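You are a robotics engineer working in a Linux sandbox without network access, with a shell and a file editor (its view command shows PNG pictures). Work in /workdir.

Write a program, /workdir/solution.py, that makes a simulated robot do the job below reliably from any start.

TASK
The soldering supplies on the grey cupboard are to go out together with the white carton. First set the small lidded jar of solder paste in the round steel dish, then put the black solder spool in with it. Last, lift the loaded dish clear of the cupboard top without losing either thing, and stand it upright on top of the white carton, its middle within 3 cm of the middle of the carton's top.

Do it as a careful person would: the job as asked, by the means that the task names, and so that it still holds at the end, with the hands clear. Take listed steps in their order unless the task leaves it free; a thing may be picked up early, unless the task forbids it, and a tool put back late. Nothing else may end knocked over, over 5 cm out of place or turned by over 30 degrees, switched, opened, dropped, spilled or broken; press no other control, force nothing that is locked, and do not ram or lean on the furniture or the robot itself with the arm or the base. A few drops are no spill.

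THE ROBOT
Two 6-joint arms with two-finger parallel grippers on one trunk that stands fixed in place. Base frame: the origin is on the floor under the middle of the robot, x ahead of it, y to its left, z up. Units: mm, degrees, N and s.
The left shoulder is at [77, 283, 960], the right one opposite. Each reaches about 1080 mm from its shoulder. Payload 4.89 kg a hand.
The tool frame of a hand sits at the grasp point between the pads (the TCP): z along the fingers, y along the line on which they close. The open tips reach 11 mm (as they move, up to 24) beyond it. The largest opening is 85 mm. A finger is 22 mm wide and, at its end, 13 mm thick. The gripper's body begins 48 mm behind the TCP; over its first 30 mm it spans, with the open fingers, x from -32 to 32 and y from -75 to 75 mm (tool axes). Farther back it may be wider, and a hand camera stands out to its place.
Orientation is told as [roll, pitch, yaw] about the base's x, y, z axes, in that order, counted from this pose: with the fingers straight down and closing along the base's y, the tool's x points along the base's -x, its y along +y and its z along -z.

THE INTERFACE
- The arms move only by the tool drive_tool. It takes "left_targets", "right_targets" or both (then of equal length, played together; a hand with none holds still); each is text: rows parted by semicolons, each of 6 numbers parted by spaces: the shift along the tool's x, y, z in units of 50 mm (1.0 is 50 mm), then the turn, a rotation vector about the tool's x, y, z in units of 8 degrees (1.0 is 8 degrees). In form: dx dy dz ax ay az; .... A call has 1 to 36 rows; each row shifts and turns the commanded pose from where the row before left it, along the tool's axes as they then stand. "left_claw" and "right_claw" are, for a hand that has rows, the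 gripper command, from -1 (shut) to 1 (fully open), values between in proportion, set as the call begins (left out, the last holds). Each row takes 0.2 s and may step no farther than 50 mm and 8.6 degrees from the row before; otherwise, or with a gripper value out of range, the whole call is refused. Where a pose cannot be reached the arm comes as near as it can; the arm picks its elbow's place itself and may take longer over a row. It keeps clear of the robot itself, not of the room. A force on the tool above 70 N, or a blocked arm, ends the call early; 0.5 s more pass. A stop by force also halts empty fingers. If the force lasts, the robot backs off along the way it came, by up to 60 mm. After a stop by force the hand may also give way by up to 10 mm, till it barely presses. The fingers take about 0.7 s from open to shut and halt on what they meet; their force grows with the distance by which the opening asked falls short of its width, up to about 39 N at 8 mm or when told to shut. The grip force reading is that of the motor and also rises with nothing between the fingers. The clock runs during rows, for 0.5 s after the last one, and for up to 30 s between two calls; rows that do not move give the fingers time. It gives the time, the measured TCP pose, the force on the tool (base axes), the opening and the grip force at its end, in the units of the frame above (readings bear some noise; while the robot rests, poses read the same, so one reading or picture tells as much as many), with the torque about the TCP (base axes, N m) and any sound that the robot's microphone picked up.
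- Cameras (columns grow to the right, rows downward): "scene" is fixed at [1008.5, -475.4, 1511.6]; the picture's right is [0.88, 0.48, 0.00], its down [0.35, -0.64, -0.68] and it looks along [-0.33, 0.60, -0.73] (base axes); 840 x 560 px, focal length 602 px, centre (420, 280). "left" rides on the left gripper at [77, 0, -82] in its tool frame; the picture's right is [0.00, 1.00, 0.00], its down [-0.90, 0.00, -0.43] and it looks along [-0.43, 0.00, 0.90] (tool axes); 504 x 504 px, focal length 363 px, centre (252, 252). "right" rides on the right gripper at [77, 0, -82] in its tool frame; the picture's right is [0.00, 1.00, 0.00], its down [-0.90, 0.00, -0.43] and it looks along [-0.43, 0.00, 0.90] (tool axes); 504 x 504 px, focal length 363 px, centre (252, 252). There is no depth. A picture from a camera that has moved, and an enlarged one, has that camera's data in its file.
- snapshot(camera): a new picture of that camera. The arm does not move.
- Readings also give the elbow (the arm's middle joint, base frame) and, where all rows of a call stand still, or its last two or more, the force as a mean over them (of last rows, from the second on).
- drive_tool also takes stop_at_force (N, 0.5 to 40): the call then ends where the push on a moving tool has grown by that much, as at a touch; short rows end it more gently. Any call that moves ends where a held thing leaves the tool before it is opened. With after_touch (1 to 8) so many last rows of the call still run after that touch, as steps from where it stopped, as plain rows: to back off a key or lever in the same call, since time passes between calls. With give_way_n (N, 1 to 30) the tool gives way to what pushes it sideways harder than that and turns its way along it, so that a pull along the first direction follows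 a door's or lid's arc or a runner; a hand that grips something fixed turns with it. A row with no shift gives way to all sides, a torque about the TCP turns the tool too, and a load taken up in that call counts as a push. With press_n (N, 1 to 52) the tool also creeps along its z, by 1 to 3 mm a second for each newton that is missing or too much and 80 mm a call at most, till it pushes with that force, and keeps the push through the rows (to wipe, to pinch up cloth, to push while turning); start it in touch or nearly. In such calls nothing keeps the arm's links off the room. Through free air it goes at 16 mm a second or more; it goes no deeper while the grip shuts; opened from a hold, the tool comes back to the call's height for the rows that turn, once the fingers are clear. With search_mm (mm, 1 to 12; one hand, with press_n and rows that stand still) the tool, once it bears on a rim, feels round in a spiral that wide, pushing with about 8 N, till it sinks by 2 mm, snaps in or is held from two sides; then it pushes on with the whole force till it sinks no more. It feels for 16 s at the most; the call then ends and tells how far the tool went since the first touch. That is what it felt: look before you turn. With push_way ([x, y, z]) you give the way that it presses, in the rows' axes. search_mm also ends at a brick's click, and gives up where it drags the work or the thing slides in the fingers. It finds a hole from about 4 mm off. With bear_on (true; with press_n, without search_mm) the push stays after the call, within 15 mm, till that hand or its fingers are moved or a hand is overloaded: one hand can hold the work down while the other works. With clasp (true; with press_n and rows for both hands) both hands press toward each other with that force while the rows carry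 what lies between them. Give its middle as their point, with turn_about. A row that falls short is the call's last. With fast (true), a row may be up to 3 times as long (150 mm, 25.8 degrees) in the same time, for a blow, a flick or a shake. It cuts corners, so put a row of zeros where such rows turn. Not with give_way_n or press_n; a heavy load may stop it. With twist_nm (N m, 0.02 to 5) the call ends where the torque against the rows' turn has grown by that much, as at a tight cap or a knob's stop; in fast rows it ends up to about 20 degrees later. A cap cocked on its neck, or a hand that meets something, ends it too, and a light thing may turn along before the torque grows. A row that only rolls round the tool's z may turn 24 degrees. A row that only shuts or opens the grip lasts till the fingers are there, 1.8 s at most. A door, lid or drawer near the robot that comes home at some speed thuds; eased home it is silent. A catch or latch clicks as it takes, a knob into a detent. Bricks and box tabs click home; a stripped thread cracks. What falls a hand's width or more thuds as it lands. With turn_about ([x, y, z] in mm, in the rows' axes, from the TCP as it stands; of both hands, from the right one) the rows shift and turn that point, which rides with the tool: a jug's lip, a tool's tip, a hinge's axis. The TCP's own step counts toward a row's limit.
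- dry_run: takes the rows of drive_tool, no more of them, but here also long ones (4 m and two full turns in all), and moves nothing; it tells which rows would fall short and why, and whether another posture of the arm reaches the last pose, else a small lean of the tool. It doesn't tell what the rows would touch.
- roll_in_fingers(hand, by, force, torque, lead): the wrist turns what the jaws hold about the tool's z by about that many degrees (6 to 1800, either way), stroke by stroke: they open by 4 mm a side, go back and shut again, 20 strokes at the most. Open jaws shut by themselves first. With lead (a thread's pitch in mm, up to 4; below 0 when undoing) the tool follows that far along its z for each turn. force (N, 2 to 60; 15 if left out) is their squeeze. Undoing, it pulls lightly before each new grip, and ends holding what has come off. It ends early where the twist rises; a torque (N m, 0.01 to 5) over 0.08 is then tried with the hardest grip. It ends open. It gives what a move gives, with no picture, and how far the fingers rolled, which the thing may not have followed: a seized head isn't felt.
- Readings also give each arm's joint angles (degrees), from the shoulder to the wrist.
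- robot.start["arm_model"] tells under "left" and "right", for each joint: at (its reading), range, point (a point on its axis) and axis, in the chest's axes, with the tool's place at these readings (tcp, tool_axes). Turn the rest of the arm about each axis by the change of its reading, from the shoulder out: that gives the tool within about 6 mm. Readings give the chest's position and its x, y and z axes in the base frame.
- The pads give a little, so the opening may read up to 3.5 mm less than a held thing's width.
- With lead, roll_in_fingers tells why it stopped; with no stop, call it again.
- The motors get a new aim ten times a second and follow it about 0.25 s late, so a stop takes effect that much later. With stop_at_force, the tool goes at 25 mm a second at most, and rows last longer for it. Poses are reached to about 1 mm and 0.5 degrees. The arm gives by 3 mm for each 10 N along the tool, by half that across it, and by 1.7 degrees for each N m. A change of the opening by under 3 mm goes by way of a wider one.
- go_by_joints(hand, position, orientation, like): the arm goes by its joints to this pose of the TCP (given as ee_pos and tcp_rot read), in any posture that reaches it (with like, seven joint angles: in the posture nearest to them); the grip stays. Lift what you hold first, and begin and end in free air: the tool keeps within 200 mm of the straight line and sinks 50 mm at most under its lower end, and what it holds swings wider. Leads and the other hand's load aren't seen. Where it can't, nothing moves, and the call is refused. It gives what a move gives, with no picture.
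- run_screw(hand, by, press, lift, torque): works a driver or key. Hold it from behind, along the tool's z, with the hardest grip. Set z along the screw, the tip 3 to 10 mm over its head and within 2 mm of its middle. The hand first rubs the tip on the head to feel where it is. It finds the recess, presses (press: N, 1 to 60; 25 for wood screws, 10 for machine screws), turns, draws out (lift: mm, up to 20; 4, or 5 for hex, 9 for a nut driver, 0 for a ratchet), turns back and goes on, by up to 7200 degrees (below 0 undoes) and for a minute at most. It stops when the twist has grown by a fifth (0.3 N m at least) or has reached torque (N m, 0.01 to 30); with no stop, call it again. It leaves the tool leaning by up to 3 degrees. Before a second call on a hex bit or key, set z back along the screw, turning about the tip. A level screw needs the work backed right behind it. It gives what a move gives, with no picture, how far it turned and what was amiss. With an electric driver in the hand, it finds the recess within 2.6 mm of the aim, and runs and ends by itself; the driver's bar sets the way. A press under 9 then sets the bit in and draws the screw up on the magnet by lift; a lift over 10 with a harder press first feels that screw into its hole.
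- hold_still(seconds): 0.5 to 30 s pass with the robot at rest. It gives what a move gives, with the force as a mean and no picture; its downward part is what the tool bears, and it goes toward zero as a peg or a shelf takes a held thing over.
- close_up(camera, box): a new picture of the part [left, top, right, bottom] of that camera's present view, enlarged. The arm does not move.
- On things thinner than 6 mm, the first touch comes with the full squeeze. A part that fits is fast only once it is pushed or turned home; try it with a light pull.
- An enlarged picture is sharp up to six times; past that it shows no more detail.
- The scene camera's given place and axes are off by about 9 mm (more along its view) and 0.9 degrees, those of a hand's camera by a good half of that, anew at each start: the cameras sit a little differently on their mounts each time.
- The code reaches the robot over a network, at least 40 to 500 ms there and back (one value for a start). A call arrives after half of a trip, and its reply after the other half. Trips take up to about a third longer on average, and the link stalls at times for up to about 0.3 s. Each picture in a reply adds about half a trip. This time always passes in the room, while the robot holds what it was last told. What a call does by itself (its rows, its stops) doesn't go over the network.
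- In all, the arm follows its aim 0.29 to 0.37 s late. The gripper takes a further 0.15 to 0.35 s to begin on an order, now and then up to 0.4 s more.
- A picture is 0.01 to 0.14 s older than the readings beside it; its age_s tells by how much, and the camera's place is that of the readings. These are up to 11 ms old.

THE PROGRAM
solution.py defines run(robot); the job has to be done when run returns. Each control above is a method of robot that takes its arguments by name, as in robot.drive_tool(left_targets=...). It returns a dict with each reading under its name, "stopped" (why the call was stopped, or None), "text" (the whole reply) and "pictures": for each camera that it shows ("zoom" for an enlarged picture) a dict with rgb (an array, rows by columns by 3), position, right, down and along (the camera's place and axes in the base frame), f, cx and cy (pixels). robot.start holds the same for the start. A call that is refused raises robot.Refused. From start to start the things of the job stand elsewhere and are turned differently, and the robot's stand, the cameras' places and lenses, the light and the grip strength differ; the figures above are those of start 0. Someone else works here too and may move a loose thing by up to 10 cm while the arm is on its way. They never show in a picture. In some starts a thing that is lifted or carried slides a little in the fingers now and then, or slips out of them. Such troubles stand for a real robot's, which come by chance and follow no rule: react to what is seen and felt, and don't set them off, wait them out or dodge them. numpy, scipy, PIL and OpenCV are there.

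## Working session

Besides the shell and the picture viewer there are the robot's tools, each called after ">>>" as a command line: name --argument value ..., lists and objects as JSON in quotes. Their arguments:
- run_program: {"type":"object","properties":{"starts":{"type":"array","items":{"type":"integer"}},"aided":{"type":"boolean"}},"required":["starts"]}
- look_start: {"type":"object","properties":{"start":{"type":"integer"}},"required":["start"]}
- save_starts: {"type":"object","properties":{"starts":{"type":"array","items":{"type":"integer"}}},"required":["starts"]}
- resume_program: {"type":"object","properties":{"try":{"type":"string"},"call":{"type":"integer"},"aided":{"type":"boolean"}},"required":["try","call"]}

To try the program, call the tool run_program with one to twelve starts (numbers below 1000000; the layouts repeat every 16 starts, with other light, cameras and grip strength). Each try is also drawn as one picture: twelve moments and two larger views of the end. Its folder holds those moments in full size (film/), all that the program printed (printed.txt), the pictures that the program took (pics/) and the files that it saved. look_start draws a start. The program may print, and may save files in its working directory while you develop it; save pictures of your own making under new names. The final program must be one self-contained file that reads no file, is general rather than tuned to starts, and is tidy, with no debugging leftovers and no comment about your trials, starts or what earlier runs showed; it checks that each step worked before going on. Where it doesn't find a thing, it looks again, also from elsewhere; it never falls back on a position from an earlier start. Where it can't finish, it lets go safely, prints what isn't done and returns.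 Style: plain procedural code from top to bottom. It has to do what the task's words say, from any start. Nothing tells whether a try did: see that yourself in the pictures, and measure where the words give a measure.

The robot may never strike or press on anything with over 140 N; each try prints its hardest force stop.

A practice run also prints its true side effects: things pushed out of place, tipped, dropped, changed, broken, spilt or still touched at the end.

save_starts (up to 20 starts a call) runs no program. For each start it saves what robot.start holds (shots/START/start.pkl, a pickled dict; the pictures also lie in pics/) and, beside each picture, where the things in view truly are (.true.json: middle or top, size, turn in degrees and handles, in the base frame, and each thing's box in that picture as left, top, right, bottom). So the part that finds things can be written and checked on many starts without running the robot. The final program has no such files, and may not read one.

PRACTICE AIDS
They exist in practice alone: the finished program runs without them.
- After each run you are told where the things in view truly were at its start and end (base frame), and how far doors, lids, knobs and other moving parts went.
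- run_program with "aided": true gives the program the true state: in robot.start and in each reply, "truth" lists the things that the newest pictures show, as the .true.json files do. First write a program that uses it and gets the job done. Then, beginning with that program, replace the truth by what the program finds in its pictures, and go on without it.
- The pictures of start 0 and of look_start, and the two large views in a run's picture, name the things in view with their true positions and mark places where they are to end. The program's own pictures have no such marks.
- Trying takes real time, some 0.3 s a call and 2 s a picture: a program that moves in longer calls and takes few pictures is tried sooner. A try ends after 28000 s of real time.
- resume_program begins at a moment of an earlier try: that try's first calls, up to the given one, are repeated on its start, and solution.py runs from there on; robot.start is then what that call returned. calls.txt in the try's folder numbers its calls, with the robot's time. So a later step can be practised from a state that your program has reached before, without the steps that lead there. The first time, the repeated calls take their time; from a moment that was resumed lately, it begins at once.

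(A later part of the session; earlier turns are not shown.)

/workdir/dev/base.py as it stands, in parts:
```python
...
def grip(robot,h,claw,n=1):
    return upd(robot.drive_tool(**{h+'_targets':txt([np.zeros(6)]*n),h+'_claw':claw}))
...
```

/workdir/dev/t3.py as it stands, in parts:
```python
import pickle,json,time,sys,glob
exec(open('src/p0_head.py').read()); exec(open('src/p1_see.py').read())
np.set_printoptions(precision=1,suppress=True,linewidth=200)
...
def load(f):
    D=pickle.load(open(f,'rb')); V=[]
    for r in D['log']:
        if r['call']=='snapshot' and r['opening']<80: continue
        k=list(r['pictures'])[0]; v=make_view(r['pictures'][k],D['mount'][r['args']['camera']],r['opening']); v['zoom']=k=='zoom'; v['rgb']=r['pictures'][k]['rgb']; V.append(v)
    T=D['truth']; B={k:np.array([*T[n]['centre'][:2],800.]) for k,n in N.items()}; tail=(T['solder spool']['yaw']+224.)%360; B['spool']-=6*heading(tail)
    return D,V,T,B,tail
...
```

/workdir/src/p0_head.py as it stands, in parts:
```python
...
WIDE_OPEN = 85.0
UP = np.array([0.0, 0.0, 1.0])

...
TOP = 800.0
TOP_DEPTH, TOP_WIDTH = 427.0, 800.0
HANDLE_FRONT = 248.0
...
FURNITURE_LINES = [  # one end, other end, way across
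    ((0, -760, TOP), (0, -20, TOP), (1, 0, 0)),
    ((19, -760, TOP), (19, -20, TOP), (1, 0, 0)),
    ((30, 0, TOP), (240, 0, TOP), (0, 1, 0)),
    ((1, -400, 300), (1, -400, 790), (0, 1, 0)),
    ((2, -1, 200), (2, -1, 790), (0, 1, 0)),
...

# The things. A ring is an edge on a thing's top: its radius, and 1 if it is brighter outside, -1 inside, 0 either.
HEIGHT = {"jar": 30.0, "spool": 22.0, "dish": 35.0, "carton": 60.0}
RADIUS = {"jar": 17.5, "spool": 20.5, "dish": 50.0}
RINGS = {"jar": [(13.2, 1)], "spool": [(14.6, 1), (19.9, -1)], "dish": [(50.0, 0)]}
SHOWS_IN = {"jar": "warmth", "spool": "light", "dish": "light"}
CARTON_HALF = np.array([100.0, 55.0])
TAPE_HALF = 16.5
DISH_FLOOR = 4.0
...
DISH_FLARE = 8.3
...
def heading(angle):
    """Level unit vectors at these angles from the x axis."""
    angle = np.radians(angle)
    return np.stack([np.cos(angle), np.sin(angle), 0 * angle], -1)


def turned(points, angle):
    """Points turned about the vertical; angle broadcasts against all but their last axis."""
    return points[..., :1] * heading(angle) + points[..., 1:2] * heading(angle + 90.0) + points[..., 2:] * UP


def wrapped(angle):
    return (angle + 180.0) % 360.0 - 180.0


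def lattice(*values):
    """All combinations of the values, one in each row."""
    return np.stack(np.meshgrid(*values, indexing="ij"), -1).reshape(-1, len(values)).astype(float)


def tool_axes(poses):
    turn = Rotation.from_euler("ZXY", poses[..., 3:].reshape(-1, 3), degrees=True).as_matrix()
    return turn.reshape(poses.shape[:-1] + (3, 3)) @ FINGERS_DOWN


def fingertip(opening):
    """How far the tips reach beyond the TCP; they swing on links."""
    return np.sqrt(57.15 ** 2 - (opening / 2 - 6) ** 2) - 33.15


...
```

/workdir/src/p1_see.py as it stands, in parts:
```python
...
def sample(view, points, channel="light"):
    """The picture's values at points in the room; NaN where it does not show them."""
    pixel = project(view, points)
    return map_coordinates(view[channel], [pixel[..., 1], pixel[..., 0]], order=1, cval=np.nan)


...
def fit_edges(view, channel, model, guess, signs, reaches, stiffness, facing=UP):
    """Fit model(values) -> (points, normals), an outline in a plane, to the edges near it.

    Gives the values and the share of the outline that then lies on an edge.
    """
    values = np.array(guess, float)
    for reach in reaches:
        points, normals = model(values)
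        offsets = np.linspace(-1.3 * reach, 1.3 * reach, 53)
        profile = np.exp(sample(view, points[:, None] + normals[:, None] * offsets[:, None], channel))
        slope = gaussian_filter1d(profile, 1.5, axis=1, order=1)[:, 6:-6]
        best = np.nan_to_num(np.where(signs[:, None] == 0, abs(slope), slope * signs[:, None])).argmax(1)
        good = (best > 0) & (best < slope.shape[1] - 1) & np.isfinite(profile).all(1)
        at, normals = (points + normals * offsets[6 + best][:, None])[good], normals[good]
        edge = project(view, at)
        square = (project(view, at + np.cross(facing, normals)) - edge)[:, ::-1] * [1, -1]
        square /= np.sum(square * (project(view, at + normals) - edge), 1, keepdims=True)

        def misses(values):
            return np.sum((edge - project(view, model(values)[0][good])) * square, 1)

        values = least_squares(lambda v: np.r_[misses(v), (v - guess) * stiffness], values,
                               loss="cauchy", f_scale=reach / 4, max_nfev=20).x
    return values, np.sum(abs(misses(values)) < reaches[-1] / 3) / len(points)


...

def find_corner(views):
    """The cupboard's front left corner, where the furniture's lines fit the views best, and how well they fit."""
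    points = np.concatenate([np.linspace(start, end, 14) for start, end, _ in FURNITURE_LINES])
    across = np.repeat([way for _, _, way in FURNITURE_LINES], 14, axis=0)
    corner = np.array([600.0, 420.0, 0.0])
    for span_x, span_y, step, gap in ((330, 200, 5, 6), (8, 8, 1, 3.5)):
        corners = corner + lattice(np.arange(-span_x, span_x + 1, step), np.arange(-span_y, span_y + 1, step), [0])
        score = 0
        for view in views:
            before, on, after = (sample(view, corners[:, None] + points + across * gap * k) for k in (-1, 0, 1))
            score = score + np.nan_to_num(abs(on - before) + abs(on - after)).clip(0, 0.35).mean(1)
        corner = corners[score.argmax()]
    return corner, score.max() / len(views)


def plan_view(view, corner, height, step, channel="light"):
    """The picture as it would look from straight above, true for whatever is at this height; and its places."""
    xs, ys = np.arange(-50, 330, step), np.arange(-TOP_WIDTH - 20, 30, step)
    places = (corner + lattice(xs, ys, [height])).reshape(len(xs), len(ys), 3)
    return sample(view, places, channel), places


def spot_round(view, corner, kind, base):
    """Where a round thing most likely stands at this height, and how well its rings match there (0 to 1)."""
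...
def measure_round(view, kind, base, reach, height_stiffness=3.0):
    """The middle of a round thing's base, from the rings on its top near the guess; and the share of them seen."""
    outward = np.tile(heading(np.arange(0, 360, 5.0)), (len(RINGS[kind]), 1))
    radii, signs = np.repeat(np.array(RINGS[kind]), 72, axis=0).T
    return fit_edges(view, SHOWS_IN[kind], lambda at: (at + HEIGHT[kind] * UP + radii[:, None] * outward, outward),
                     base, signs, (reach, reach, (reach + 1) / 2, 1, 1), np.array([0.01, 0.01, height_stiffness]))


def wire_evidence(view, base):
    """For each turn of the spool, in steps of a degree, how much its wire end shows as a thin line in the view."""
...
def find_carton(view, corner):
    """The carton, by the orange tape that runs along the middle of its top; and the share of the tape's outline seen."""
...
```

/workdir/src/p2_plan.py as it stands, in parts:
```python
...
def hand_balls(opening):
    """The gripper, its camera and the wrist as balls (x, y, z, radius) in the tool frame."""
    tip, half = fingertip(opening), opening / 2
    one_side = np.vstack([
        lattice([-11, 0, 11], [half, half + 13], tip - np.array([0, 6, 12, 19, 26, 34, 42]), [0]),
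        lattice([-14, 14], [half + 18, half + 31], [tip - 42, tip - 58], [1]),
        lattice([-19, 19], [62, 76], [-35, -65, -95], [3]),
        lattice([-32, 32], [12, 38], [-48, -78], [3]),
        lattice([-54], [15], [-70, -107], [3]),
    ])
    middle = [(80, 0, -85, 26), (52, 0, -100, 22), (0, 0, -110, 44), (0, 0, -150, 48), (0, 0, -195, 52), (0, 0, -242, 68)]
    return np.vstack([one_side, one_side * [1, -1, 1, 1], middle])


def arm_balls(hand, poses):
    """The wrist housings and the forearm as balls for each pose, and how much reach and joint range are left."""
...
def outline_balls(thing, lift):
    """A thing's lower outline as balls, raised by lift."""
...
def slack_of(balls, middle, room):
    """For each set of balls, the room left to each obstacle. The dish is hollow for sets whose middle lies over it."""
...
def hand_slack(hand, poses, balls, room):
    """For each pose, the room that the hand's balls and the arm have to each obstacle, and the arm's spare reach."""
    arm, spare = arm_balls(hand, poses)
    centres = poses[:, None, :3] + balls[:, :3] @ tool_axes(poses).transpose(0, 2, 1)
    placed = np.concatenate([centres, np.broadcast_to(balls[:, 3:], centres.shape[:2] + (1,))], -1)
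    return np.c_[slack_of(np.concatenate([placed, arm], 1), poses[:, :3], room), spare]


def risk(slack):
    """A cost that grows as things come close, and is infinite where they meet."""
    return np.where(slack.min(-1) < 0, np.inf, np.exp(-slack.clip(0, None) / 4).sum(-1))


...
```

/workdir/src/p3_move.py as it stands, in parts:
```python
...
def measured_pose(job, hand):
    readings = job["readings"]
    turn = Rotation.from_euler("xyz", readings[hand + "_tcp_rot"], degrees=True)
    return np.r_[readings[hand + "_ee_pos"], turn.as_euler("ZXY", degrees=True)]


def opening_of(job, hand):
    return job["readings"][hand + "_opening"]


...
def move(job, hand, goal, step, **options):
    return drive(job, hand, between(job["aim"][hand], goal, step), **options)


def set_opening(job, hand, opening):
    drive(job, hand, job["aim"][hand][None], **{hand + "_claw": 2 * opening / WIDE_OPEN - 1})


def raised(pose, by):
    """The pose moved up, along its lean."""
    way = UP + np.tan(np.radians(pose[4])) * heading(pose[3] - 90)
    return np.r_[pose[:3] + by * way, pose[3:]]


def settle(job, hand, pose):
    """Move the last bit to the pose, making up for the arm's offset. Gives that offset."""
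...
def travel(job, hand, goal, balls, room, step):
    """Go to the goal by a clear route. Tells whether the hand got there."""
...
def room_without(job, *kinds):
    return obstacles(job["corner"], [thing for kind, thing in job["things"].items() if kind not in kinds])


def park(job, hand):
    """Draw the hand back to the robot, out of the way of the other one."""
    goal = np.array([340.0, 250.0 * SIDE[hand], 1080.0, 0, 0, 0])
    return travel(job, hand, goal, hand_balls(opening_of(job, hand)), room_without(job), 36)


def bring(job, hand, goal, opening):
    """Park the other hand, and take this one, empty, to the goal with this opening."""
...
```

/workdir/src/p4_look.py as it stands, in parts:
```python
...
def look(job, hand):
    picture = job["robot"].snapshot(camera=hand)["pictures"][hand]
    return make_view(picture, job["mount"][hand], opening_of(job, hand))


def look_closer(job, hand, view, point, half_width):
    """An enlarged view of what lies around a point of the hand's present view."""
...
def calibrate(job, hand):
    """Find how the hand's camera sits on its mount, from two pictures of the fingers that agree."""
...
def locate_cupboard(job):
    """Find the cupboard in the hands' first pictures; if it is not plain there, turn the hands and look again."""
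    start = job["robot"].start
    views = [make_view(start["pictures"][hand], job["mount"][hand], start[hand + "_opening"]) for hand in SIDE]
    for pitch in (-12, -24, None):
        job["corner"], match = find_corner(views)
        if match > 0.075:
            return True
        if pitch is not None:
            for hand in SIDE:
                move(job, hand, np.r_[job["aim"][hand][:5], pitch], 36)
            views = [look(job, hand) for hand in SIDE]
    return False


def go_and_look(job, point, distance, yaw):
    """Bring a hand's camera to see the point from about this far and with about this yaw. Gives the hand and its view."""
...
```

```bash
cd /workdir; python3 - <<'E'
s=open('src/p0_head.py').read()
s=s.replace('"jar": [(13.2, 1)], "spool": [(14.6, 1), (19.9, -1)], "dish": [(50.0, 0)]','"jar": [(13.03, 1)], "spool": [(14.94, 1), (19.86, -1)], "dish": [(49.9, 0)]')
s=s.replace('''CARTON_HALF =''','''GRIPPED_WIDTH = {"jar": 35.0, "spool": 40.5, "dish": 6.0}
CARTON_HALF =''')
s=s.replace('''# The things. A ring''','''VANTAGES = [(130, -350, 0), (130, -560, 0), (140, -140, 20),  # x, y looked at, and the hand's yaw
            (190, -330, -30), (60, -280, 45), (170, -520, 30), (130, -700, 0), (200, -100, 0)]

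# The things. A ring''')
open('src/p0_head.py','w').write(s)
s=open('src/p1_see.py').read()
s=s.replace('''        values = least_squares(lambda v: np.r_[misses(v), (v - guess) * stiffness], values,
                               loss="cauchy", f_scale=reach / 4, max_nfev=20).x''','''        values = least_squares(lambda v: np.r_[np.arctan(misses(v) * 2.5 / reach) * reach / 2.5, (v - guess) * stiffness],
                               values, max_nfev=20).x''')
a=s.index('def find_corner'); b=s.index('def plan_view')
s=s[:a]+'''def find_corner(views, guess, spans, step):
    """The cupboard's front left corner near the guess, where the furniture's lines fit best; and how well they fit."""
    points = np.concatenate([np.linspace(start, end, 14) for start, end, _ in FURNITURE_LINES])
    across = (2.5 + 0.7 * step) * np.repeat([way for _, _, way in FURNITURE_LINES], 14, axis=0)
    corners = guess + lattice(*[np.arange(-span, span + 1, step) for span in spans], [0])
    score = 0
    for view in views:
        before, on, after = (sample(view, corners[:, None] + points + across * k) for k in (-1, 0, 1))
        score = score + np.nan_to_num(abs(on - before) + abs(on - after)).clip(0, 0.35).mean(1)
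    return corners[score.argmax()], score.max() / len(views)


'''+s[b:]
s+='''
def bare_places(view, corner):
    """Places on the cupboard top where the view shows nothing but its plain grey for 28 mm around."""
    light, places = plan_view(view, corner, TOP, 2.0)
    warmth = plan_view(view, corner, TOP, 2.0, "warmth")[0]
    inward = places[..., 0] - corner[0]
    on_top = (inward > 20) & (inward < HANDLE_FRONT - 25) & (abs(places[..., 1] - corner[1] + TOP_WIDTH / 2) < 380)
    plain = on_top & (np.hypot(*np.gradient(light)) < 0.06) & (abs(warmth - np.nanmedian(warmth)) < 0.15)
    free = 2 * cv2.distanceTransform(plain.astype(np.uint8), cv2.DIST_L2, 5)
    return places[::8, ::8][free[::8, ::8] > 28]

'''
open('src/p1_see.py','w').write(s)

s=open('src/p2_plan.py').read()
s=s.replace('''        lattice([-11, 0, 11], [half, half + 13], tip - np.array([0, 6, 12, 19, 26, 34, 42]), [0]),
''','''        lattice([-11, 11], half + np.array([0, 6.5, 13]), tip - np.array([0, 6, 12, 19, 26, 34, 42]), [0]),
        lattice([-5.5, 0, 5.5], half + np.array([0, 6.5, 13]), [tip], [0]),
        lattice([0], [half, half + 13], tip - np.array([10, 20, 30]), [0]),
''')
s+='''
# ---------------------------------------------------------------- choosing grips and places

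def grips_for(kind):
    """The ways to hold a thing. 'held' leads from the TCP to the thing's base when the hand's yaw is 0."""
    width = GRIPPED_WIDTH[kind]
    tip = fingertip(width)
    holds = []
    for pitch in range(-50, 41, 10):
        if kind == "dish":
            # One finger is inside and one outside, and both lean with the wall, so that the dish stays level.
            for side in (1, -1):
                axes = tool_axes(np.array([0, 0, 0, 0, -side * DISH_FLARE, pitch]))
                holds.append((-side * DISH_FLARE, pitch, axes @ [0, 0, tip - 11] - [0, side * 46.2, 24], 0))
        else:
            # Off the middle of the pads, the thing can stand nearer to the dish's wall.
            axes = tool_axes(np.array([0, 0, 0, 0, 0, pitch]))
            level, above_base = HEIGHT[kind] - 4, {"jar": 10.0, "spool": 7.5}[kind]
            lowest = tip * axes[2, 2] - 11 * abs(axes[2, 0])
            for shift in (-5.5, 0, 5.5):
                depth = (level - above_base + lowest - axes[2, 0] * shift) / axes[2, 2]
                holds.append((0, pitch, axes @ [shift, 0, depth] - level * UP, abs(shift) / 15))
    return [{"hand": hand, "lean": lean, "pitch": pitch, "held": held, "opening": width + play,
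             "cost": cost + (abs(pitch + 5) / 25) ** 2 + 1.5 * (play < 10)}
            for hand in SIDE for lean, pitch, held, cost in holds for play in (13, 7)]


def holding_poses(grip, bases, yaws):
    """The hand's poses when the thing in this grip stands at these bases."""
    ones = np.ones(len(yaws))
    return np.c_[bases - turned(grip["held"], yaws), yaws, grip["lean"] * ones, grip["pitch"] * ones]


def pose_costs(hand, poses, balls, room):
    costs = np.full(len(poses), np.inf)
    within = arm_balls(hand, poses)[1] >= 0
    if within.any():
        costs[within] = risk(hand_slack(hand, poses[within], balls, room)) + (poses[within, 3] / 110) ** 2
    return costs


def carried_with(job, kind):
    """The kinds of the things that go along when this one is lifted."""
    return [kind] + [other for other in ("jar", "spool") if kind == "dish" and in_dish(job, other)]


def in_dish(job, kind):
    offset = job["things"][kind]["base"] - job["things"]["dish"]["base"]
    return np.hypot(offset[0], offset[1]) < 32 and -2 < offset[2] < 12


def dish_spots(job, kind):
    """Spots (x, y, z, hand's yaw, cost) at the dish's side, where the fingers fit in along its wall.

    The jar had best stand at the near side, which leaves the far side to the spool and the left rim to the fingers.
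    """
    yaw, side, out = lattice(YAWS, [-1, 1], {"jar": [23, 24.5], "spool": [15, 16.5, 18]}[kind]).T
    bases = job["things"]["dish"]["base"] + DISH_FLOOR * UP + (side * out)[:, None] * heading(yaw)
    cost = 3 * (1 + side * heading(yaw + 10)[:, 0]) + (24.5 - out) / 2 if kind == "jar" else 0 * yaw
    return np.c_[bases, yaw, cost]


def table_spots(job, kind):
    """Spots on the bare cupboard top, from where the thing stands to nearer the dish."""
    base = job["things"][kind]["base"]
    places = np.vstack([job["bare"], base]) if abs(base[2] - TOP) < 2 else job["bare"]
    space = slack_of(np.c_[places + 10 * UP, np.zeros(len(places))][:, None], places, room_without(job, kind))
    cost = np.linalg.norm(places - base, axis=1) / 100 + np.exp(3 - space[:, 1:].min(1) / 25)
    best = np.argsort(cost)[:8]
    index, yaw = lattice(best, YAWS).T
    return np.c_[places[index.astype(int)], yaw, cost[index.astype(int)]]


def carton_spots(job, kind):
    top = job["things"]["carton"]["base"] + HEIGHT["carton"] * UP
    return np.c_[np.tile(top, (len(YAWS), 1)), YAWS, 0 * YAWS]


def plan_move(job, kind, spots_for, grip=None):
    """The best way to take a thing to one of its spots: the grip, with the yaw to take it at, and the spot.

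    Given a grip, the thing is already held in it. Gives None if there is no clear way.
    """
    thing, spots = job["things"][kind], spots_for(job, kind)
    here, there = room_without(job, *[kind] * (kind == "dish")), room_without(job, *carried_with(job, kind))
    turns = np.arange(0, 360, 5.0) if kind == "spool" else np.zeros(1)
    outlines = np.array([outline_balls({"kind": kind, "base": np.zeros(3), "turn": turn}, 6) for turn in turns])
    fits = risk(slack_of(outlines + np.c_[spots[:, :3], 0 * spots[:, 3]][:, None, None], spots[:, None, :3], there))
    if kind == "spool" and spots_for is table_spots:
        # Set aside, the spool should lie as it will in the dish: its wire end in the gap beside the jar.
        away = job["things"]["dish"]["base"] - job["things"]["jar"]["base"]
        fits = fits + abs(wrapped(turns - np.degrees(np.arctan2(away[1], away[0])) + 132)) / 15
    usable = np.isfinite(fits).any(1)
    spots, fits = spots[usable], fits[usable]
    best, plan = np.inf, None
    for option in [grip] if grip else grips_for(kind):
        hand, shut = option["hand"], GRIPPED_WIDTH[kind]
        if grip:
            yaws, taking = np.array([grip["yaw"]]), np.zeros(1)
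        else:
            balls = np.vstack([hand_balls(option["opening"]), hand_balls(shut + 5)])
            yaws = YAWS
            taking = pose_costs(hand, holding_poses(option, thing["base"], yaws), balls, here)
        if not len(spots) or taking.min() + option["cost"] >= best:
            continue
        putting = pose_costs(hand, holding_poses(option, spots[:, :3], spots[:, 3]), hand_balls(shut + 2), there)
        swing = spots[:, 3] - yaws[:, None]
        ends_turned = np.rint((thing["turn"] + swing) / 5).astype(int) % len(turns)
        costs = (option["cost"] + (hand != job["busy"]) + taking[:, None] + putting + spots[:, 4]
                 + fits[np.arange(len(spots)), ends_turned] + abs(swing) / 200)
        if costs.min() < best:
            take, put = np.unravel_index(costs.argmin(), costs.shape)
            best, plan = costs.min(), (dict(option, yaw=yaws[take]), spots[put])
    return plan


def plan_drag(job, kind):
    """How to draw a thing out of a tight place with a fingertip on its top: the hand, its first pose and the way."""
    thing, room = job["things"][kind], room_without(job, kind)
    ways = 45 * heading(np.arange(100, 261, 10.0))
    path = np.linspace(0, 1, 6)[:, None] * ways[:, None]
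    slack = slack_of(outline_balls(thing, 6) + np.pad(path, ((0, 0), (0, 0), (0, 1)))[:, :, None], thing["base"] + path, room)
    costs = risk(slack[:, -1]) + np.where((slack >= np.minimum(slack[:, :1], 0) - 1).all((1, 2)), 0, np.inf)
    way = ways[np.argmin(costs + ways[:, 0] / 45)]
    angles = lattice(np.arange(-45, 46, 15), [0], [-30, -40, -50])
    poses = np.c_[np.zeros((len(angles), 3)), angles]
    contact = thing["base"] + HEIGHT[kind] * UP - 3 * heading(angles[:, 0])
    poses[:, :3] = contact - tool_axes(poses) @ [11, 0, fingertip(4)]
    options = []
    for hand in SIDE:
        cost = sum(pose_costs(hand, poses + np.r_[k * way, 0, 0, 0], hand_balls(4), room) for k in (0, 0.5, 1))
        options.append((cost.min() + costs.min(), hand, cost.argmin()))
    cost, hand, index = min(options)
    return (hand, poses[index], way) if np.isfinite(cost) else None

'''
open('src/p2_plan.py','w').write(s)
s=open('src/p0_head.py').read()
s=s.replace('''UP = np.array''','''YAWS = np.arange(-200, 201, 10.0)
UP = np.array''')
open('src/p0_head.py','w').write(s)

s=open('src/p4_look.py').read()
s=s.replace('''        job["corner"], match = find_corner(views)
        if match > 0.075:
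            return True''','''        rough = find_corner(views, np.array([600.0, 420.0, 0.0]), (330, 200), 5)[0]
        job["corner"], match = find_corner(views, rough, (8, 8), 1)
        if match > 0.075:
            return True''')
s+='''
def identify(job, hand, view, kind, known):
    """Find a thing in the hand's present view and measure it in an enlarged one. Gives None if it is not plain."""
    if kind == "carton":
        carton, share = find_carton(view, job["corner"])
        return carton if share > 0.25 else None
    levels = (TOP, TOP + HEIGHT["carton"])
    match, level, base = max((match, level, tuple(base)) for level in levels
                             for base, match in [spot_round(view, job["corner"], kind, level)])
    if match < {"jar": 0.55, "spool": 0.55, "dish": 0.4}[kind]:
        return None
    base = np.array(base)
    if kind != "dish" and "dish" in known and np.linalg.norm(base - known["dish"]["base"]) < 36:
        sight = base + HEIGHT[kind] * UP - view["origin"]
        base = base + sight * DISH_FLOOR / sight[2]
    closer = look_closer(job, hand, view, base + HEIGHT[kind] * UP, {"jar": 30, "spool": 48, "dish": 64}[kind])
    base, share = measure_round(closer, kind, base, 8 if kind == "dish" else 2.5)
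    if share < 0.6:
        return None
    thing = {"kind": kind, "base": base, "turn": 0.0}
    if kind == "spool":
        evidence = wire_evidence(closer, base)
        thing["turn"] = float(evidence.argmax())
        rival = evidence[abs(wrapped(np.arange(360) - thing["turn"])) > 15].max()
        thing["sure"] = evidence.max() > max(0.04, 1.6 * rival)
    return thing


def survey(job):
    """Look over the cupboard from one vantage after another until all four things are found. Gives the missing ones."""
    corner, found = job["corner"], {}
    vantages = list(VANTAGES)
    if "dish" in job["things"] and job["things"]["dish"]["base"][2] > TOP + 30:
        vantages.insert(0, (*(job["things"]["dish"]["base"] - corner)[:2], 0))
    job["bare"] = np.zeros((0, 3))
    for x, y, yaw in vantages:
        hand, view = go_and_look(job, corner + [x, y, TOP + 20], 340, yaw)
        if view is None:
            continue
        if not job["things"] and not found:
            job["corner"] = find_corner([view], corner, (8, 8), 1)[0]
        job["bare"] = np.vstack([job["bare"], bare_places(view, job["corner"])])
        for kind in ("carton", "dish", "jar", "spool"):
            thing = None if kind in found else identify(job, hand, view, kind, found)
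            if thing:
                found[kind] = thing
        if len(found) == len(HEIGHT):
            break
    job["things"] = found
    for yaw in (35, -35, 80):
        if "spool" in found and not found["spool"]["sure"] and not ("dish" in found and in_dish(job, "spool")):
            hand, view = go_and_look(job, found["spool"]["base"] + 20 * UP, 240, yaw)
            found["spool"] = (view and identify(job, hand, view, "spool", found)) or found["spool"]
    return [kind for kind in HEIGHT if kind not in found]

'''
open('src/p4_look.py','w').write(s)
E
cat > src/p5_act.py <<'E'

# ---------------------------------------------------------------- handling the things

def holds(job, hand, kind):
    return abs(opening_of(job, hand) - GRIPPED_WIDTH[kind]) < 3.5


def still_there(job, hand, kind):
    """Measure a thing afresh from where the hand is. Gives how far it is from where it was, or None if it is gone."""
    thing = job["things"][kind]
    base, share = measure_round(look(job, hand), kind, thing["base"], 4)
    shift = base - thing["base"]
    if share < (0.3 if kind == "dish" else 0.6) or np.linalg.norm(shift) > 4.5:
        return None
    thing["base"] = base
    return shift


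def take_hold(job, kind, grip):
    """Close the fingers on the thing, after a last look from just above it. Tells whether it is held."""
    hand, thing = grip["hand"], job["things"][kind]
    pose = holding_poses(grip, thing["base"], np.array([grip["yaw"]]))[0]
    if not bring(job, hand, raised(pose, 42), grip["opening"]):
        return False
    job["busy"] = hand
    shift = still_there(job, hand, kind)
    if shift is None:
        return False
    pose[:3] += shift
    offset = settle(job, hand, raised(pose, 36))
    if not move(job, hand, pose + offset, 5, stop_at_force=4):
        settle(job, hand, pose)
        set_opening(job, hand, 0)
        if holds(job, hand, kind):
            return True
        set_opening(job, hand, grip["opening"])
    move(job, hand, raised(job["aim"][hand], 50), 12)
    return False


def measure_held(job, kind, grip):
    """See where the jar or the spool sits in the fingers, as it may have slid; the grip is updated."""
    hand = grip["hand"]
    view = look(job, hand)
    yaw = job["aim"][hand][3]
    expected = view["tcp"] + turned(grip["held"], yaw)
    fits = [measure_round(view, kind, expected - sunk * UP, 4, 0.05) for sunk in (0, 5, 10)]
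    base, share = max(fits, key=lambda fit: fit[1])
    if share > 0.5:
        grip["held"] = turned(base - view["tcp"], -yaw)


def target_moved(job, hand, kind):
    """Look at the dish or the carton that a held thing is to go to: False if in place, True if found elsewhere, else None."""
    before = job["things"][kind]
    if kind == "dish" and still_there(job, hand, kind) is not None:
        return False
    for attempt in range(3):
        if attempt:
            higher = job["aim"][hand] + [-25, 0, 55, 0, 0, 0]
            if arm_balls(hand, higher)[1] < 0 or move(job, hand, higher, 15):
                break
        thing = identify(job, hand, look(job, hand), kind, {})
        if thing:
            job["things"][kind] = thing
            moved = np.linalg.norm(thing["base"] - before["base"]) > 8
            if moved and kind == "dish":
                for other in ("jar", "spool"):
                    if np.linalg.norm(job["things"][other]["base"] - before["base"]) < 32:
                        job["things"][other]["base"] += thing["base"] - before["base"]
                        job["things"][other] = identify(job, hand, look(job, hand), other, job["things"]) or job["things"][other]
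            return moved or attempt > 0
    return None


def set_down(job, hand, kind, pose):
    """Lower the held thing until it touches, and let go if that is where it should. Tells whether it was let go."""
    offset = settle(job, hand, np.r_[pose[:2], measured_pose(job, hand)[2], pose[3:]])
    if not move(job, hand, pose + offset + [0, 0, 6, 0, 0, 0], 5, stop_at_force=3):
        offset = settle(job, hand, pose + [0, 0, 6, 0, 0, 0])
        move(job, hand, pose + offset - [0, 0, 9, 0, 0, 0], 1.5, stop_at_force=3)
    if holds(job, hand, kind) and measured_pose(job, hand)[2] > pose[2] + 8:
        return False
    let_go(job, hand, kind)
    return True


def let_go(job, hand, kind):
    """Open the fingers just enough and draw them up and out."""
    set_opening(job, hand, GRIPPED_WIDTH[kind] + (11 if kind == "dish" else 5.5))
    move(job, hand, raised(job["aim"][hand], 48), 10)
    job["holding"] = None


def carry(job, kind, spots_for, grip, spot):
    """Take a thing to its spot. If anything is amiss it is left standing, for the next survey to sort out."""
    if not take_hold(job, kind, grip):
        return
    hand, thing = grip["hand"], job["things"][kind]
    job["holding"] = (hand, kind)
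    along = carried_with(job, kind)
    target = {dish_spots: "dish", carton_spots: "carton"}.get(spots_for)
    home = np.r_[thing["base"], grip["yaw"], 0]
    for attempt in range(5):
        # The thing travels low, just over the rim of the dish or the top of the carton.
        level = max(spot[2] + (12 if kind == "dish" else 42), thing["base"][2] + 42)
        now = job["aim"][hand]
        bottom = now[2] + grip["held"][2]
        if bottom < level - 5 and move(job, hand, now + [0, 0, level - bottom, 0, 0, 0], 12):
            break
        outline = outline_balls({"kind": kind, "base": grip["held"], "turn": thing["turn"] - grip["yaw"]}, -3)
        outline[:, :3] = outline[:, :3] @ tool_axes(np.r_[0, 0, 0, 0, now[4:]])
        balls = np.vstack([hand_balls(GRIPPED_WIDTH[kind]), outline])
        over = holding_poses(grip, np.r_[spot[:2], level], spot[3:4])[0]
        arrived = holds(job, hand, kind) and travel(job, hand, over, balls, room_without(job, *along), 16)
        if not holds(job, hand, kind):
            break
        plan = None
        if arrived:
            if kind != "dish":
                measure_held(job, kind, grip)
            before = job["things"][target]["base"] if target else 0
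            moved = target_moved(job, hand, target) if target else False
            if moved is False:
                base = spot[:3] + (job["things"][target]["base"] - before if target else 0)
                if set_down(job, hand, kind, holding_poses(grip, base, spot[3:4])[0]):
                    thing["base"] = base
                    return
            elif moved and attempt < 3:
                plan = plan_move(job, kind, spots_for, grip)
        if plan:
            spot = plan[1]
        else:
            spot, target = home, None
    put_away(job)


def put_away(job):
    """Whatever a hand may still hold is lowered until it touches, and let go."""
    if job["holding"]:
        hand, kind = job["holding"]
        if opening_of(job, hand) > 2.5:
            pose = job["aim"][hand]
            move(job, hand, np.r_[pose[:2], TOP + 15, pose[3:]], 3, stop_at_force=3)
        let_go(job, hand, kind)


def drag(job, kind, hand, pose, way):
    """Rest a fingertip on top of the thing and draw it along the way."""
    if not bring(job, hand, raised(pose, 25), 44):
        return
    shift = still_there(job, hand, kind)
    if shift is None:
        return
    set_opening(job, hand, 4)
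    offset = settle(job, hand, raised(pose, 9) + np.r_[shift, 0, 0, 0]) + np.r_[shift, 0, 0, 0]
    if move(job, hand, raised(pose, -7) + offset, 1.5, stop_at_force=3):
        goal = job["aim"][hand] + np.r_[way, 0, 0, 0]
        move(job, hand, goal, 4, press_n=4, push_way=list(-UP @ tool_axes(goal)))
        job["aim"][hand][:3] = measured_pose(job, hand)[:3]
    move(job, hand, raised(job["aim"][hand], 40), 10)


# ---------------------------------------------------------------- the job

def next_step(job):
    """Which thing has to go where next, or None when all is done."""
    things = job["things"]
    jar_out = np.linalg.norm((things["jar"]["base"] - things["dish"]["base"])[:2])
    if not in_dish(job, "jar") or (jar_out < 19.5 and not in_dish(job, "spool")):
        return "jar", dish_spots
    if not in_dish(job, "spool"):
        return "spool", dish_spots
    if np.linalg.norm(things["dish"]["base"] - things["carton"]["base"] - HEIGHT["carton"] * UP) > 18:
        return "dish", carton_spots
    return None


def work(job):
    """Survey, do the next step, and survey again to check it, until all is done. Gives what is left undone, if anything."""
    if not all(calibrate(job, hand) for hand in SIDE):
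        return "nothing is done: a hand's camera could not be calibrated"
    if not locate_cupboard(job):
        return "nothing is done: the cupboard was not found"
    for attempts_left in range(14, -1, -1):
        missing = survey(job)
        if missing:
            return "the job is not finished: could not find the " + " or the ".join(missing)
        step = next_step(job)
        if step is None:
            return None
        kind, spots_for = step
        undone = "the dish is not on the carton" + ("" if kind == "dish" else f", and the {kind} is not in its place in the dish")
        if not attempts_left:
            return undone + ": it failed too often"
        plan = plan_move(job, kind, spots_for)
        if not plan and kind != "dish":
            spots_for = table_spots
            plan = plan_move(job, kind, spots_for)
        if plan:
            carry(job, kind, spots_for, *plan)
            continue
        plan = kind != "dish" and plan_drag(job, kind)
        if not plan:
            return undone + f": there is no clear way to move the {kind}"
        drag(job, kind, *plan)


def run(robot):
    job = {"robot": robot, "readings": robot.start, "mount": {}, "corner": None, "things": {}, "busy": "left", "holding": None}
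    job["aim"] = {hand: measured_pose(job, hand) for hand in SIDE}
    try:
        undone = work(job)
    except robot.Refused as refusal:
        undone = f"the job is not finished: the robot refused a call ({refusal})"
        put_away(job)
    if job["corner"] is not None:
        for hand in SIDE:
            park(job, hand)
    print(undone or "The jar and the spool are in the dish, and the dish stands on the middle of the carton.")
E
cat > dev/mk.sh <<'E'
#!/bin/bash
cd /workdir; cat src/p0_head.py src/p1_see.py src/p2_plan.py src/p3_move.py src/p4_look.py src/p5_act.py > dev/clean.py
if [ "$1" = clean ]; then cp dev/clean.py solution.py; else cat dev/clean.py dev/trace.py $1 > solution.py; fi
python3 -m py_compile solution.py && wc -l solution.py
E
chmod +x dev/mk.sh
cat > dev/trace.py <<'E'


# ======== development tracing ========
import time as _time, pickle as _pickle, types as _types
_out = open('trace.txt', 'w'); _J = {}; _PICS = []
def _f(x):
    if isinstance(x, np.ndarray): return '[' + ' '.join('%.1f' % v for v in x.ravel()[:6]) + ']'
    if isinstance(x, (float, np.floating)): return '%.2f' % x
    if isinstance(x, dict):
        if 'light' in x or 'robot' in x: return '.'
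        return '{' + ' '.join('%s' % _f(v) for k, v in x.items()) + '}'
    if isinstance(x, (tuple, list)): return '(' + ' '.join(_f(v) for v in x) + ')'
    if callable(x): return x.__name__
    return str(x)
def _say(*a):
    print('%5.1f' % _J['job']['readings']['time'] if 'job' in _J else '', *a, file=_out, flush=True)
def _trace(name, nargs=9, skip=0):
    f = globals()[name]
    def g(*a, **k):
        if a and isinstance(a[0], dict) and 'robot' in a[0]: _J['job'] = a[0]
        t = _time.process_time(); r = f(*a, **k); t = _time.process_time() - t
        _say(name, ' '.join(_f(x) for x in a[skip:nargs] if _f(x) != '.'), '->', _f(r), '(%.0fs)' % t if t > 2 else '')
        return r
    g.__name__ = name; globals()[name] = g
for _n, _k, _s in [('calibrate', 2, 0), ('find_corner', 0, 0), ('survey', 0, 0), ('identify', 4, 3), ('spot_round', 4, 2), ('measure_round', 3, 0), ('plan_move', 3, 0), ('plan_drag', 2, 0),
               ('take_hold', 2, 0), ('still_there', 3, 2), ('target_moved', 3, 2), ('set_down', 4, 2), ('put_away', 0, 0), ('drag', 2, 0), ('settle', 0, 0), ('find_carton', 0, 0), ('go_and_look', 4, 0)]:
    _trace(_n, _k, _s)
_fr = find_route
def find_route(hand, start, goal, balls, room):
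    r = _fr(hand, start, goal, balls, room)
    if r is None or len(r) > 1: _say('route', hand, _f(start), _f(r), _f(goal) if r is None else '')
    return r
_run = run
def run(robot):
    def drive_tool(**k):
        r = robot.drive_tool(**k); h = 'left' if 'left_targets' in k else 'right'
        if r['stopped'] or h + '_claw' in k or 'stop_at_force' in k or 'press_n' in k:
            _say('   drive', h, r[h + '_ee_pos'], r[h + '_tcp_rot'], 'F', r[h + '_ft_force'], 'open', r[h + '_opening'], (r['stopped'] or '')[:90])
        return r
    def pic(name):
        def g(**k):
            r = getattr(robot, name)(**k)
            if 'job' in _J: _PICS.append(dict(r, call=name, args=k, opening=opening_of(_J['job'], k['camera']), time=_J['job']['readings']['time']))
            if name == 'snapshot' and 'truth' in r:
                _say('   TRUTH', *[(t['name'].split()[-1], t['centre'], t['yaw'], t['tilt']) for t in r['truth'] if t['name'] in ('solder paste jar', 'steel dish', 'solder spool', 'sealed carton of phone screens')])
            return r
        return g
    try:
        _run(_types.SimpleNamespace(start=robot.start, Refused=robot.Refused, drive_tool=drive_tool, snapshot=pic('snapshot'), close_up=pic('close_up')))
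    finally:
        _pickle.dump(dict(log=_PICS, mount=_J['job']['mount'], corner=_J['job']['corner']), open('log.pkl', 'wb'))
E
dev/mk.sh
cat > dev/t6.py <<'E'
import json,time,sys
exec(open('dev/clean.py').read())
np.set_printoptions(precision=1,suppress=True,linewidth=200)
def world(s):
    T={}
    for c in ['scene','left','right']:
        for t in json.load(open(f'shots/{s}/pics/000_{c}.true.json'))['things']: T[t['name']]=t
    th={}
    for k,n in {'jar':'solder paste jar','spool':'solder spool','dish':'steel dish','carton':'sealed carton of phone screens'}.items():
        th[k]={'kind':k,'base':np.array([*T[n]['centre'][:2],800.]),'turn':float(T[n]['yaw']) if k=='carton' else 0.}
    th['spool']['turn']=(T['solder spool']['yaw']+224.)%360; th['spool']['base']-=6*heading(th['spool']['turn'])
    c=th['jar']['base']*[1,1,0]-[187,-270,0]
    bare=c+lattice(np.arange(50,200,16),np.arange(-480,-225,16),[800])
    return {'things':th,'corner':c,'busy':'left','bare':bare}
def sim(job,verbose=True):
    out=[]
    for i in range(8):
        step=next_step(job)
        if step is None: return True,out
        kind,sf=step; t=time.time(); plan=plan_move(job,kind,sf)
        if not plan and kind!='dish': sf=table_spots; plan=plan_move(job,kind,sf)
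        th=job['things'][kind]
        if plan:
            g,sp=plan; d=sp[:3]-job['things']['dish']['base']
            out.append('%s>%s %s p%d y%d>%d o%d%s %.0fs'%(kind,sf.__name__[:4],g['hand'][0],g['pitch'],g['yaw'],sp[3],g['opening']-GRIPPED_WIDTH[kind],' l%d'%g['lean'] if kind=='dish' else ' r%.0f'%np.hypot(*d[:2]),time.time()-t))
            for k in carried_with(job,kind)[1:]: job['things'][k]['base']=sp[:3]+turned(job['things'][k]['base']-th['base'],sp[3]-g['yaw'])
            th['base']=sp[:3].copy(); th['turn']+=sp[3]-g['yaw']; job['busy']=g['hand']
        else:
            plan=kind!='dish' and plan_drag(job,kind)
            if not plan: out.append('STUCK '+kind); return False,out
            out.append('drag %s %s %s'%(kind,plan[1][3:],plan[2][:2])); th['base']=th['base']+plan[2]
    return False,out
if __name__=='__main__':
    for s in range(16):
        ok,out=sim(world(s)); print(s,ok,' | '.join(out),flush=True)
E
python3 dev/t6.py
```

```text
1037 solution.py
0 True jar>dish l p-10 y0>-10 o13 r24 2s | spool>dish l p0 y-20>10 o13 r18 3s | dish>cart l p-10 y10>10 o13 l-8 1s
1 True jar>dish l p-10 y0>-10 o13 r24 2s | spool>dish l p-10 y70>10 o13 r18 5s | dish>cart l p-10 y10>20 o13 l-8 1s
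2 True jar>dish l p-10 y0>-10 o13 r24 2s | spool>dish l p0 y-110>-20 o13 r15 4s | dish>cart l p-10 y-20>0 o7 l-8 1s
3 True jar>dish l p-10 y0>-10 o13 r24 2s | drag spool [ 15.   0. -40.] [-45.   0.] | spool>dish l p0 y60>10 o13 r18 2s | dish>cart l p-10 y10>10 o13 l-8 2s
4 True jar>dish l p-10 y0>-10 o13 r24 2s | spool>dish l p0 y-120>-30 o13 r16 4s | dish>cart l p-10 y-30>0 o13 l-8 1s
5 True jar>dish l p-10 y0>-10 o13 r24 2s | spool>dish l p0 y140>-10 o13 r15 3s | dish>cart l p-10 y0>0 o13 l-8 1s
6 True jar>dish l p-10 y-10>-10 o13 r24 2s | spool>dish l p-20 y-10>-10 o13 r15 4s | dish>cart l p-10 y0>20 o13 l-8 2s
7 True jar>dish l p-10 y0>-10 o13 r24 2s | spool>dish l p0 y0>0 o13 r18 3s | dish>cart l p-10 y0>20 o13 l-8 2s
8 True jar>dish l p-10 y0>-10 o13 r24 2s | spool>tabl l p-20 y-10>-60 o13 r115 5s | spool>dish l p0 y50>10 o13 r18 2s | dish>cart l p-10 y10>10 o13 l-8 1s
9 True jar>dish l p-10 y0>-10 o13 r24 2s | spool>tabl l p-40 y60>110 o13 r347 6s | spool>dish l p40 y-150>140 o13 r18 3s | dish>cart l p-10 y-40>0 o7 l-8 1s
10 True jar>dish l p-10 y0>-10 o13 r24 2s | spool>tabl l p-10 y30>140 o13 r156 5s | spool>dish l p0 y-10>0 o13 r18 3s | dish>cart l p-10 y0>0 o13 l-8 1s
11 True jar>dish l p-10 y0>-10 o13 r24 5s | drag spool [  0.   0. -50.] [-45.   0.] | spool>dish r p-20 y-20>-20 o13 r15 4s | dish>cart r p0 y-20>-20 o7 l-8 2s
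12 True jar>dish l p-10 y0>-10 o13 r24 2s | spool>dish r p-20 y50>0 o13 r15 2s | dish>cart r p-10 y0>0 o13 l-8 2s
13 True jar>dish l p-20 y-20>-20 o13 r24 1s | spool>tabl l p-30 y-20>70 o13 r156 3s | spool>tabl l p0 y-80>30 o13 r156 7s | spool>dish l p-20 y-20>-20 o13 r18 3s | dish>cart l p-20 y-10>0 o13 l-8 1s
14 True jar>dish l p-10 y0>-10 o13 r24 2s | spool>tabl l p-30 y30>30 o13 r115 5s | spool>dish l p-10 y0>10 o13 r18 2s | dish>cart l p-10 y10>10 o13 l-8 1s
15 True jar>dish l p-10 y0>-10 o13 r24 3s | spool>dish l p0 y-10>-20 o13 r15 3s | dish>cart l p-10 y-30>-40 o13 l8 2s
```

>>> run_program --starts '[48,49]' --aided true

```text
start 48: the program ran to its end; ended at 768 s after 472 calls; force stops 0; side effects: none; picture: runs/011_start48/film.png
truly, at the start (base frame, mm): solder paste jar middle [920.0, 150.0, 814.0], turned -90.0 degrees; steel dish middle [834.0, 44.0, 818.0], turned 55.0 degrees; solder spool middle [844.0, 171.0, 815.0], turned -29.0 degrees; sealed carton of phone screens middle [830.0, -140.0, 830.0], turned -90.0 degrees; blue keypad phone middle [830.0, -310.0, 806.0], turned -90.0 degrees; new battery middle [850.0, 350.0, 802.0], turned -84.0 degrees; flat battery middle [850.0, 260.0, 802.0], turned -94.0 degrees
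truly, at the end (base frame, mm): solder paste jar middle [826.0, 103.0, 818.0], turned -85.0 degrees; steel dish middle [848.0, 93.0, 818.0], turned 66.0 degrees; solder spool middle [860.0, 86.0, 819.0], turned 14.0 degrees; sealed carton of phone screens middle [830.0, -140.0, 830.0], turned -90.0 degrees
truly, parts that move: buzzers drawer slides from 0 (shut) to 113 (open) mm: 0 at the start, 0 to 0 on the way, 0 at the end; shields drawer slides from 0 (shut) to 113 (open) mm: -0 at the start, -0 to -0 on the way, -0 at the end; speakers drawer slides from 0 (shut) to 113 (open) mm: -0 at the start, -0 to -0 on the way, -0 at the end; flex strips drawer slides from 0 (shut) to 113 (open) mm: 0 at the start, 0 to 0 on the way, 0 at the end; sockets drawer slides from 0 (shut) to 113 (open) mm: -0 at the start, -0 to -0 on the way, -0 at the end; antennas drawer slides from 0 (shut) to 113 (open) mm: -0 at the start, -0 to -0 on the way, -0 at the end; picks drawer slides from 0 (shut) to 113 (open) mm: 0 at the start, 0 to 0 on the way, 0 at the end; sim trays drawer slides from 0 (shut) to 113 (open) mm: 0 at the start, 0 to 0 on the way, 0 at the end
the dish is not on the carton: it failed too often

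start 49: the program ran to its end; ended at 981 s after 665 calls; force stops 0; side effects: none; picture: runs/011_start49/film.png
truly, at the start (base frame, mm): solder paste jar middle [920.0, 100.0, 814.0], turned -90.0 degrees; steel dish middle [850.0, 0.0, 818.0], turned -90.0 degrees; solder spool middle [796.0, 102.0, 815.0], turned 60.0 degrees; sealed carton of phone screens middle [830.0, -190.0, 830.0], turned -90.0 degrees; flat battery middle [850.0, 210.0, 802.0], turned -94.0 degrees; new battery middle [850.0, 300.0, 802.0], turned -84.0 degrees
truly, at the end (base frame, mm): solder paste jar middle [845.0, 7.0, 818.0], turned -82.0 degrees; steel dish middle [869.0, 7.0, 818.0], turned -73.0 degrees; solder spool middle [881.0, 10.0, 819.0], turned 19.0 degrees; sealed carton of phone screens middle [830.0, -190.0, 830.0], turned -90.0 degrees
truly, parts that move: buzzers drawer slides from 0 (shut) to 113 (open) mm: 0 at the start, 0 to 0 on the way, 0 at the end; shields drawer slides from 0 (shut) to 113 (open) mm: -0 at the start, -0 to -0 on the way, -0 at the end; speakers drawer slides from 0 (shut) to 113 (open) mm: -0 at the start, -0 to -0 on the way, -0 at the end; flex strips drawer slides from 0 (shut) to 113 (open) mm: 0 at the start, 0 to 0 on the way, 0 at the end; sockets drawer slides from 0 (shut) to 113 (open) mm: -0 at the start, -0 to -0 on the way, -0 at the end; antennas drawer slides from 0 (shut) to 113 (open) mm: -0 at the start, -0 to -0 on the way, -0 at the end; picks drawer slides from 0 (shut) to 113 (open) mm: 0 at the start, 0 to 0 on the way, 0 at the end; sim trays drawer slides from 0 (shut) to 113 (open) mm: 0 at the start, 0 to 0 on the way, 0 at the end
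the dish is not on the carton: it failed too often
```

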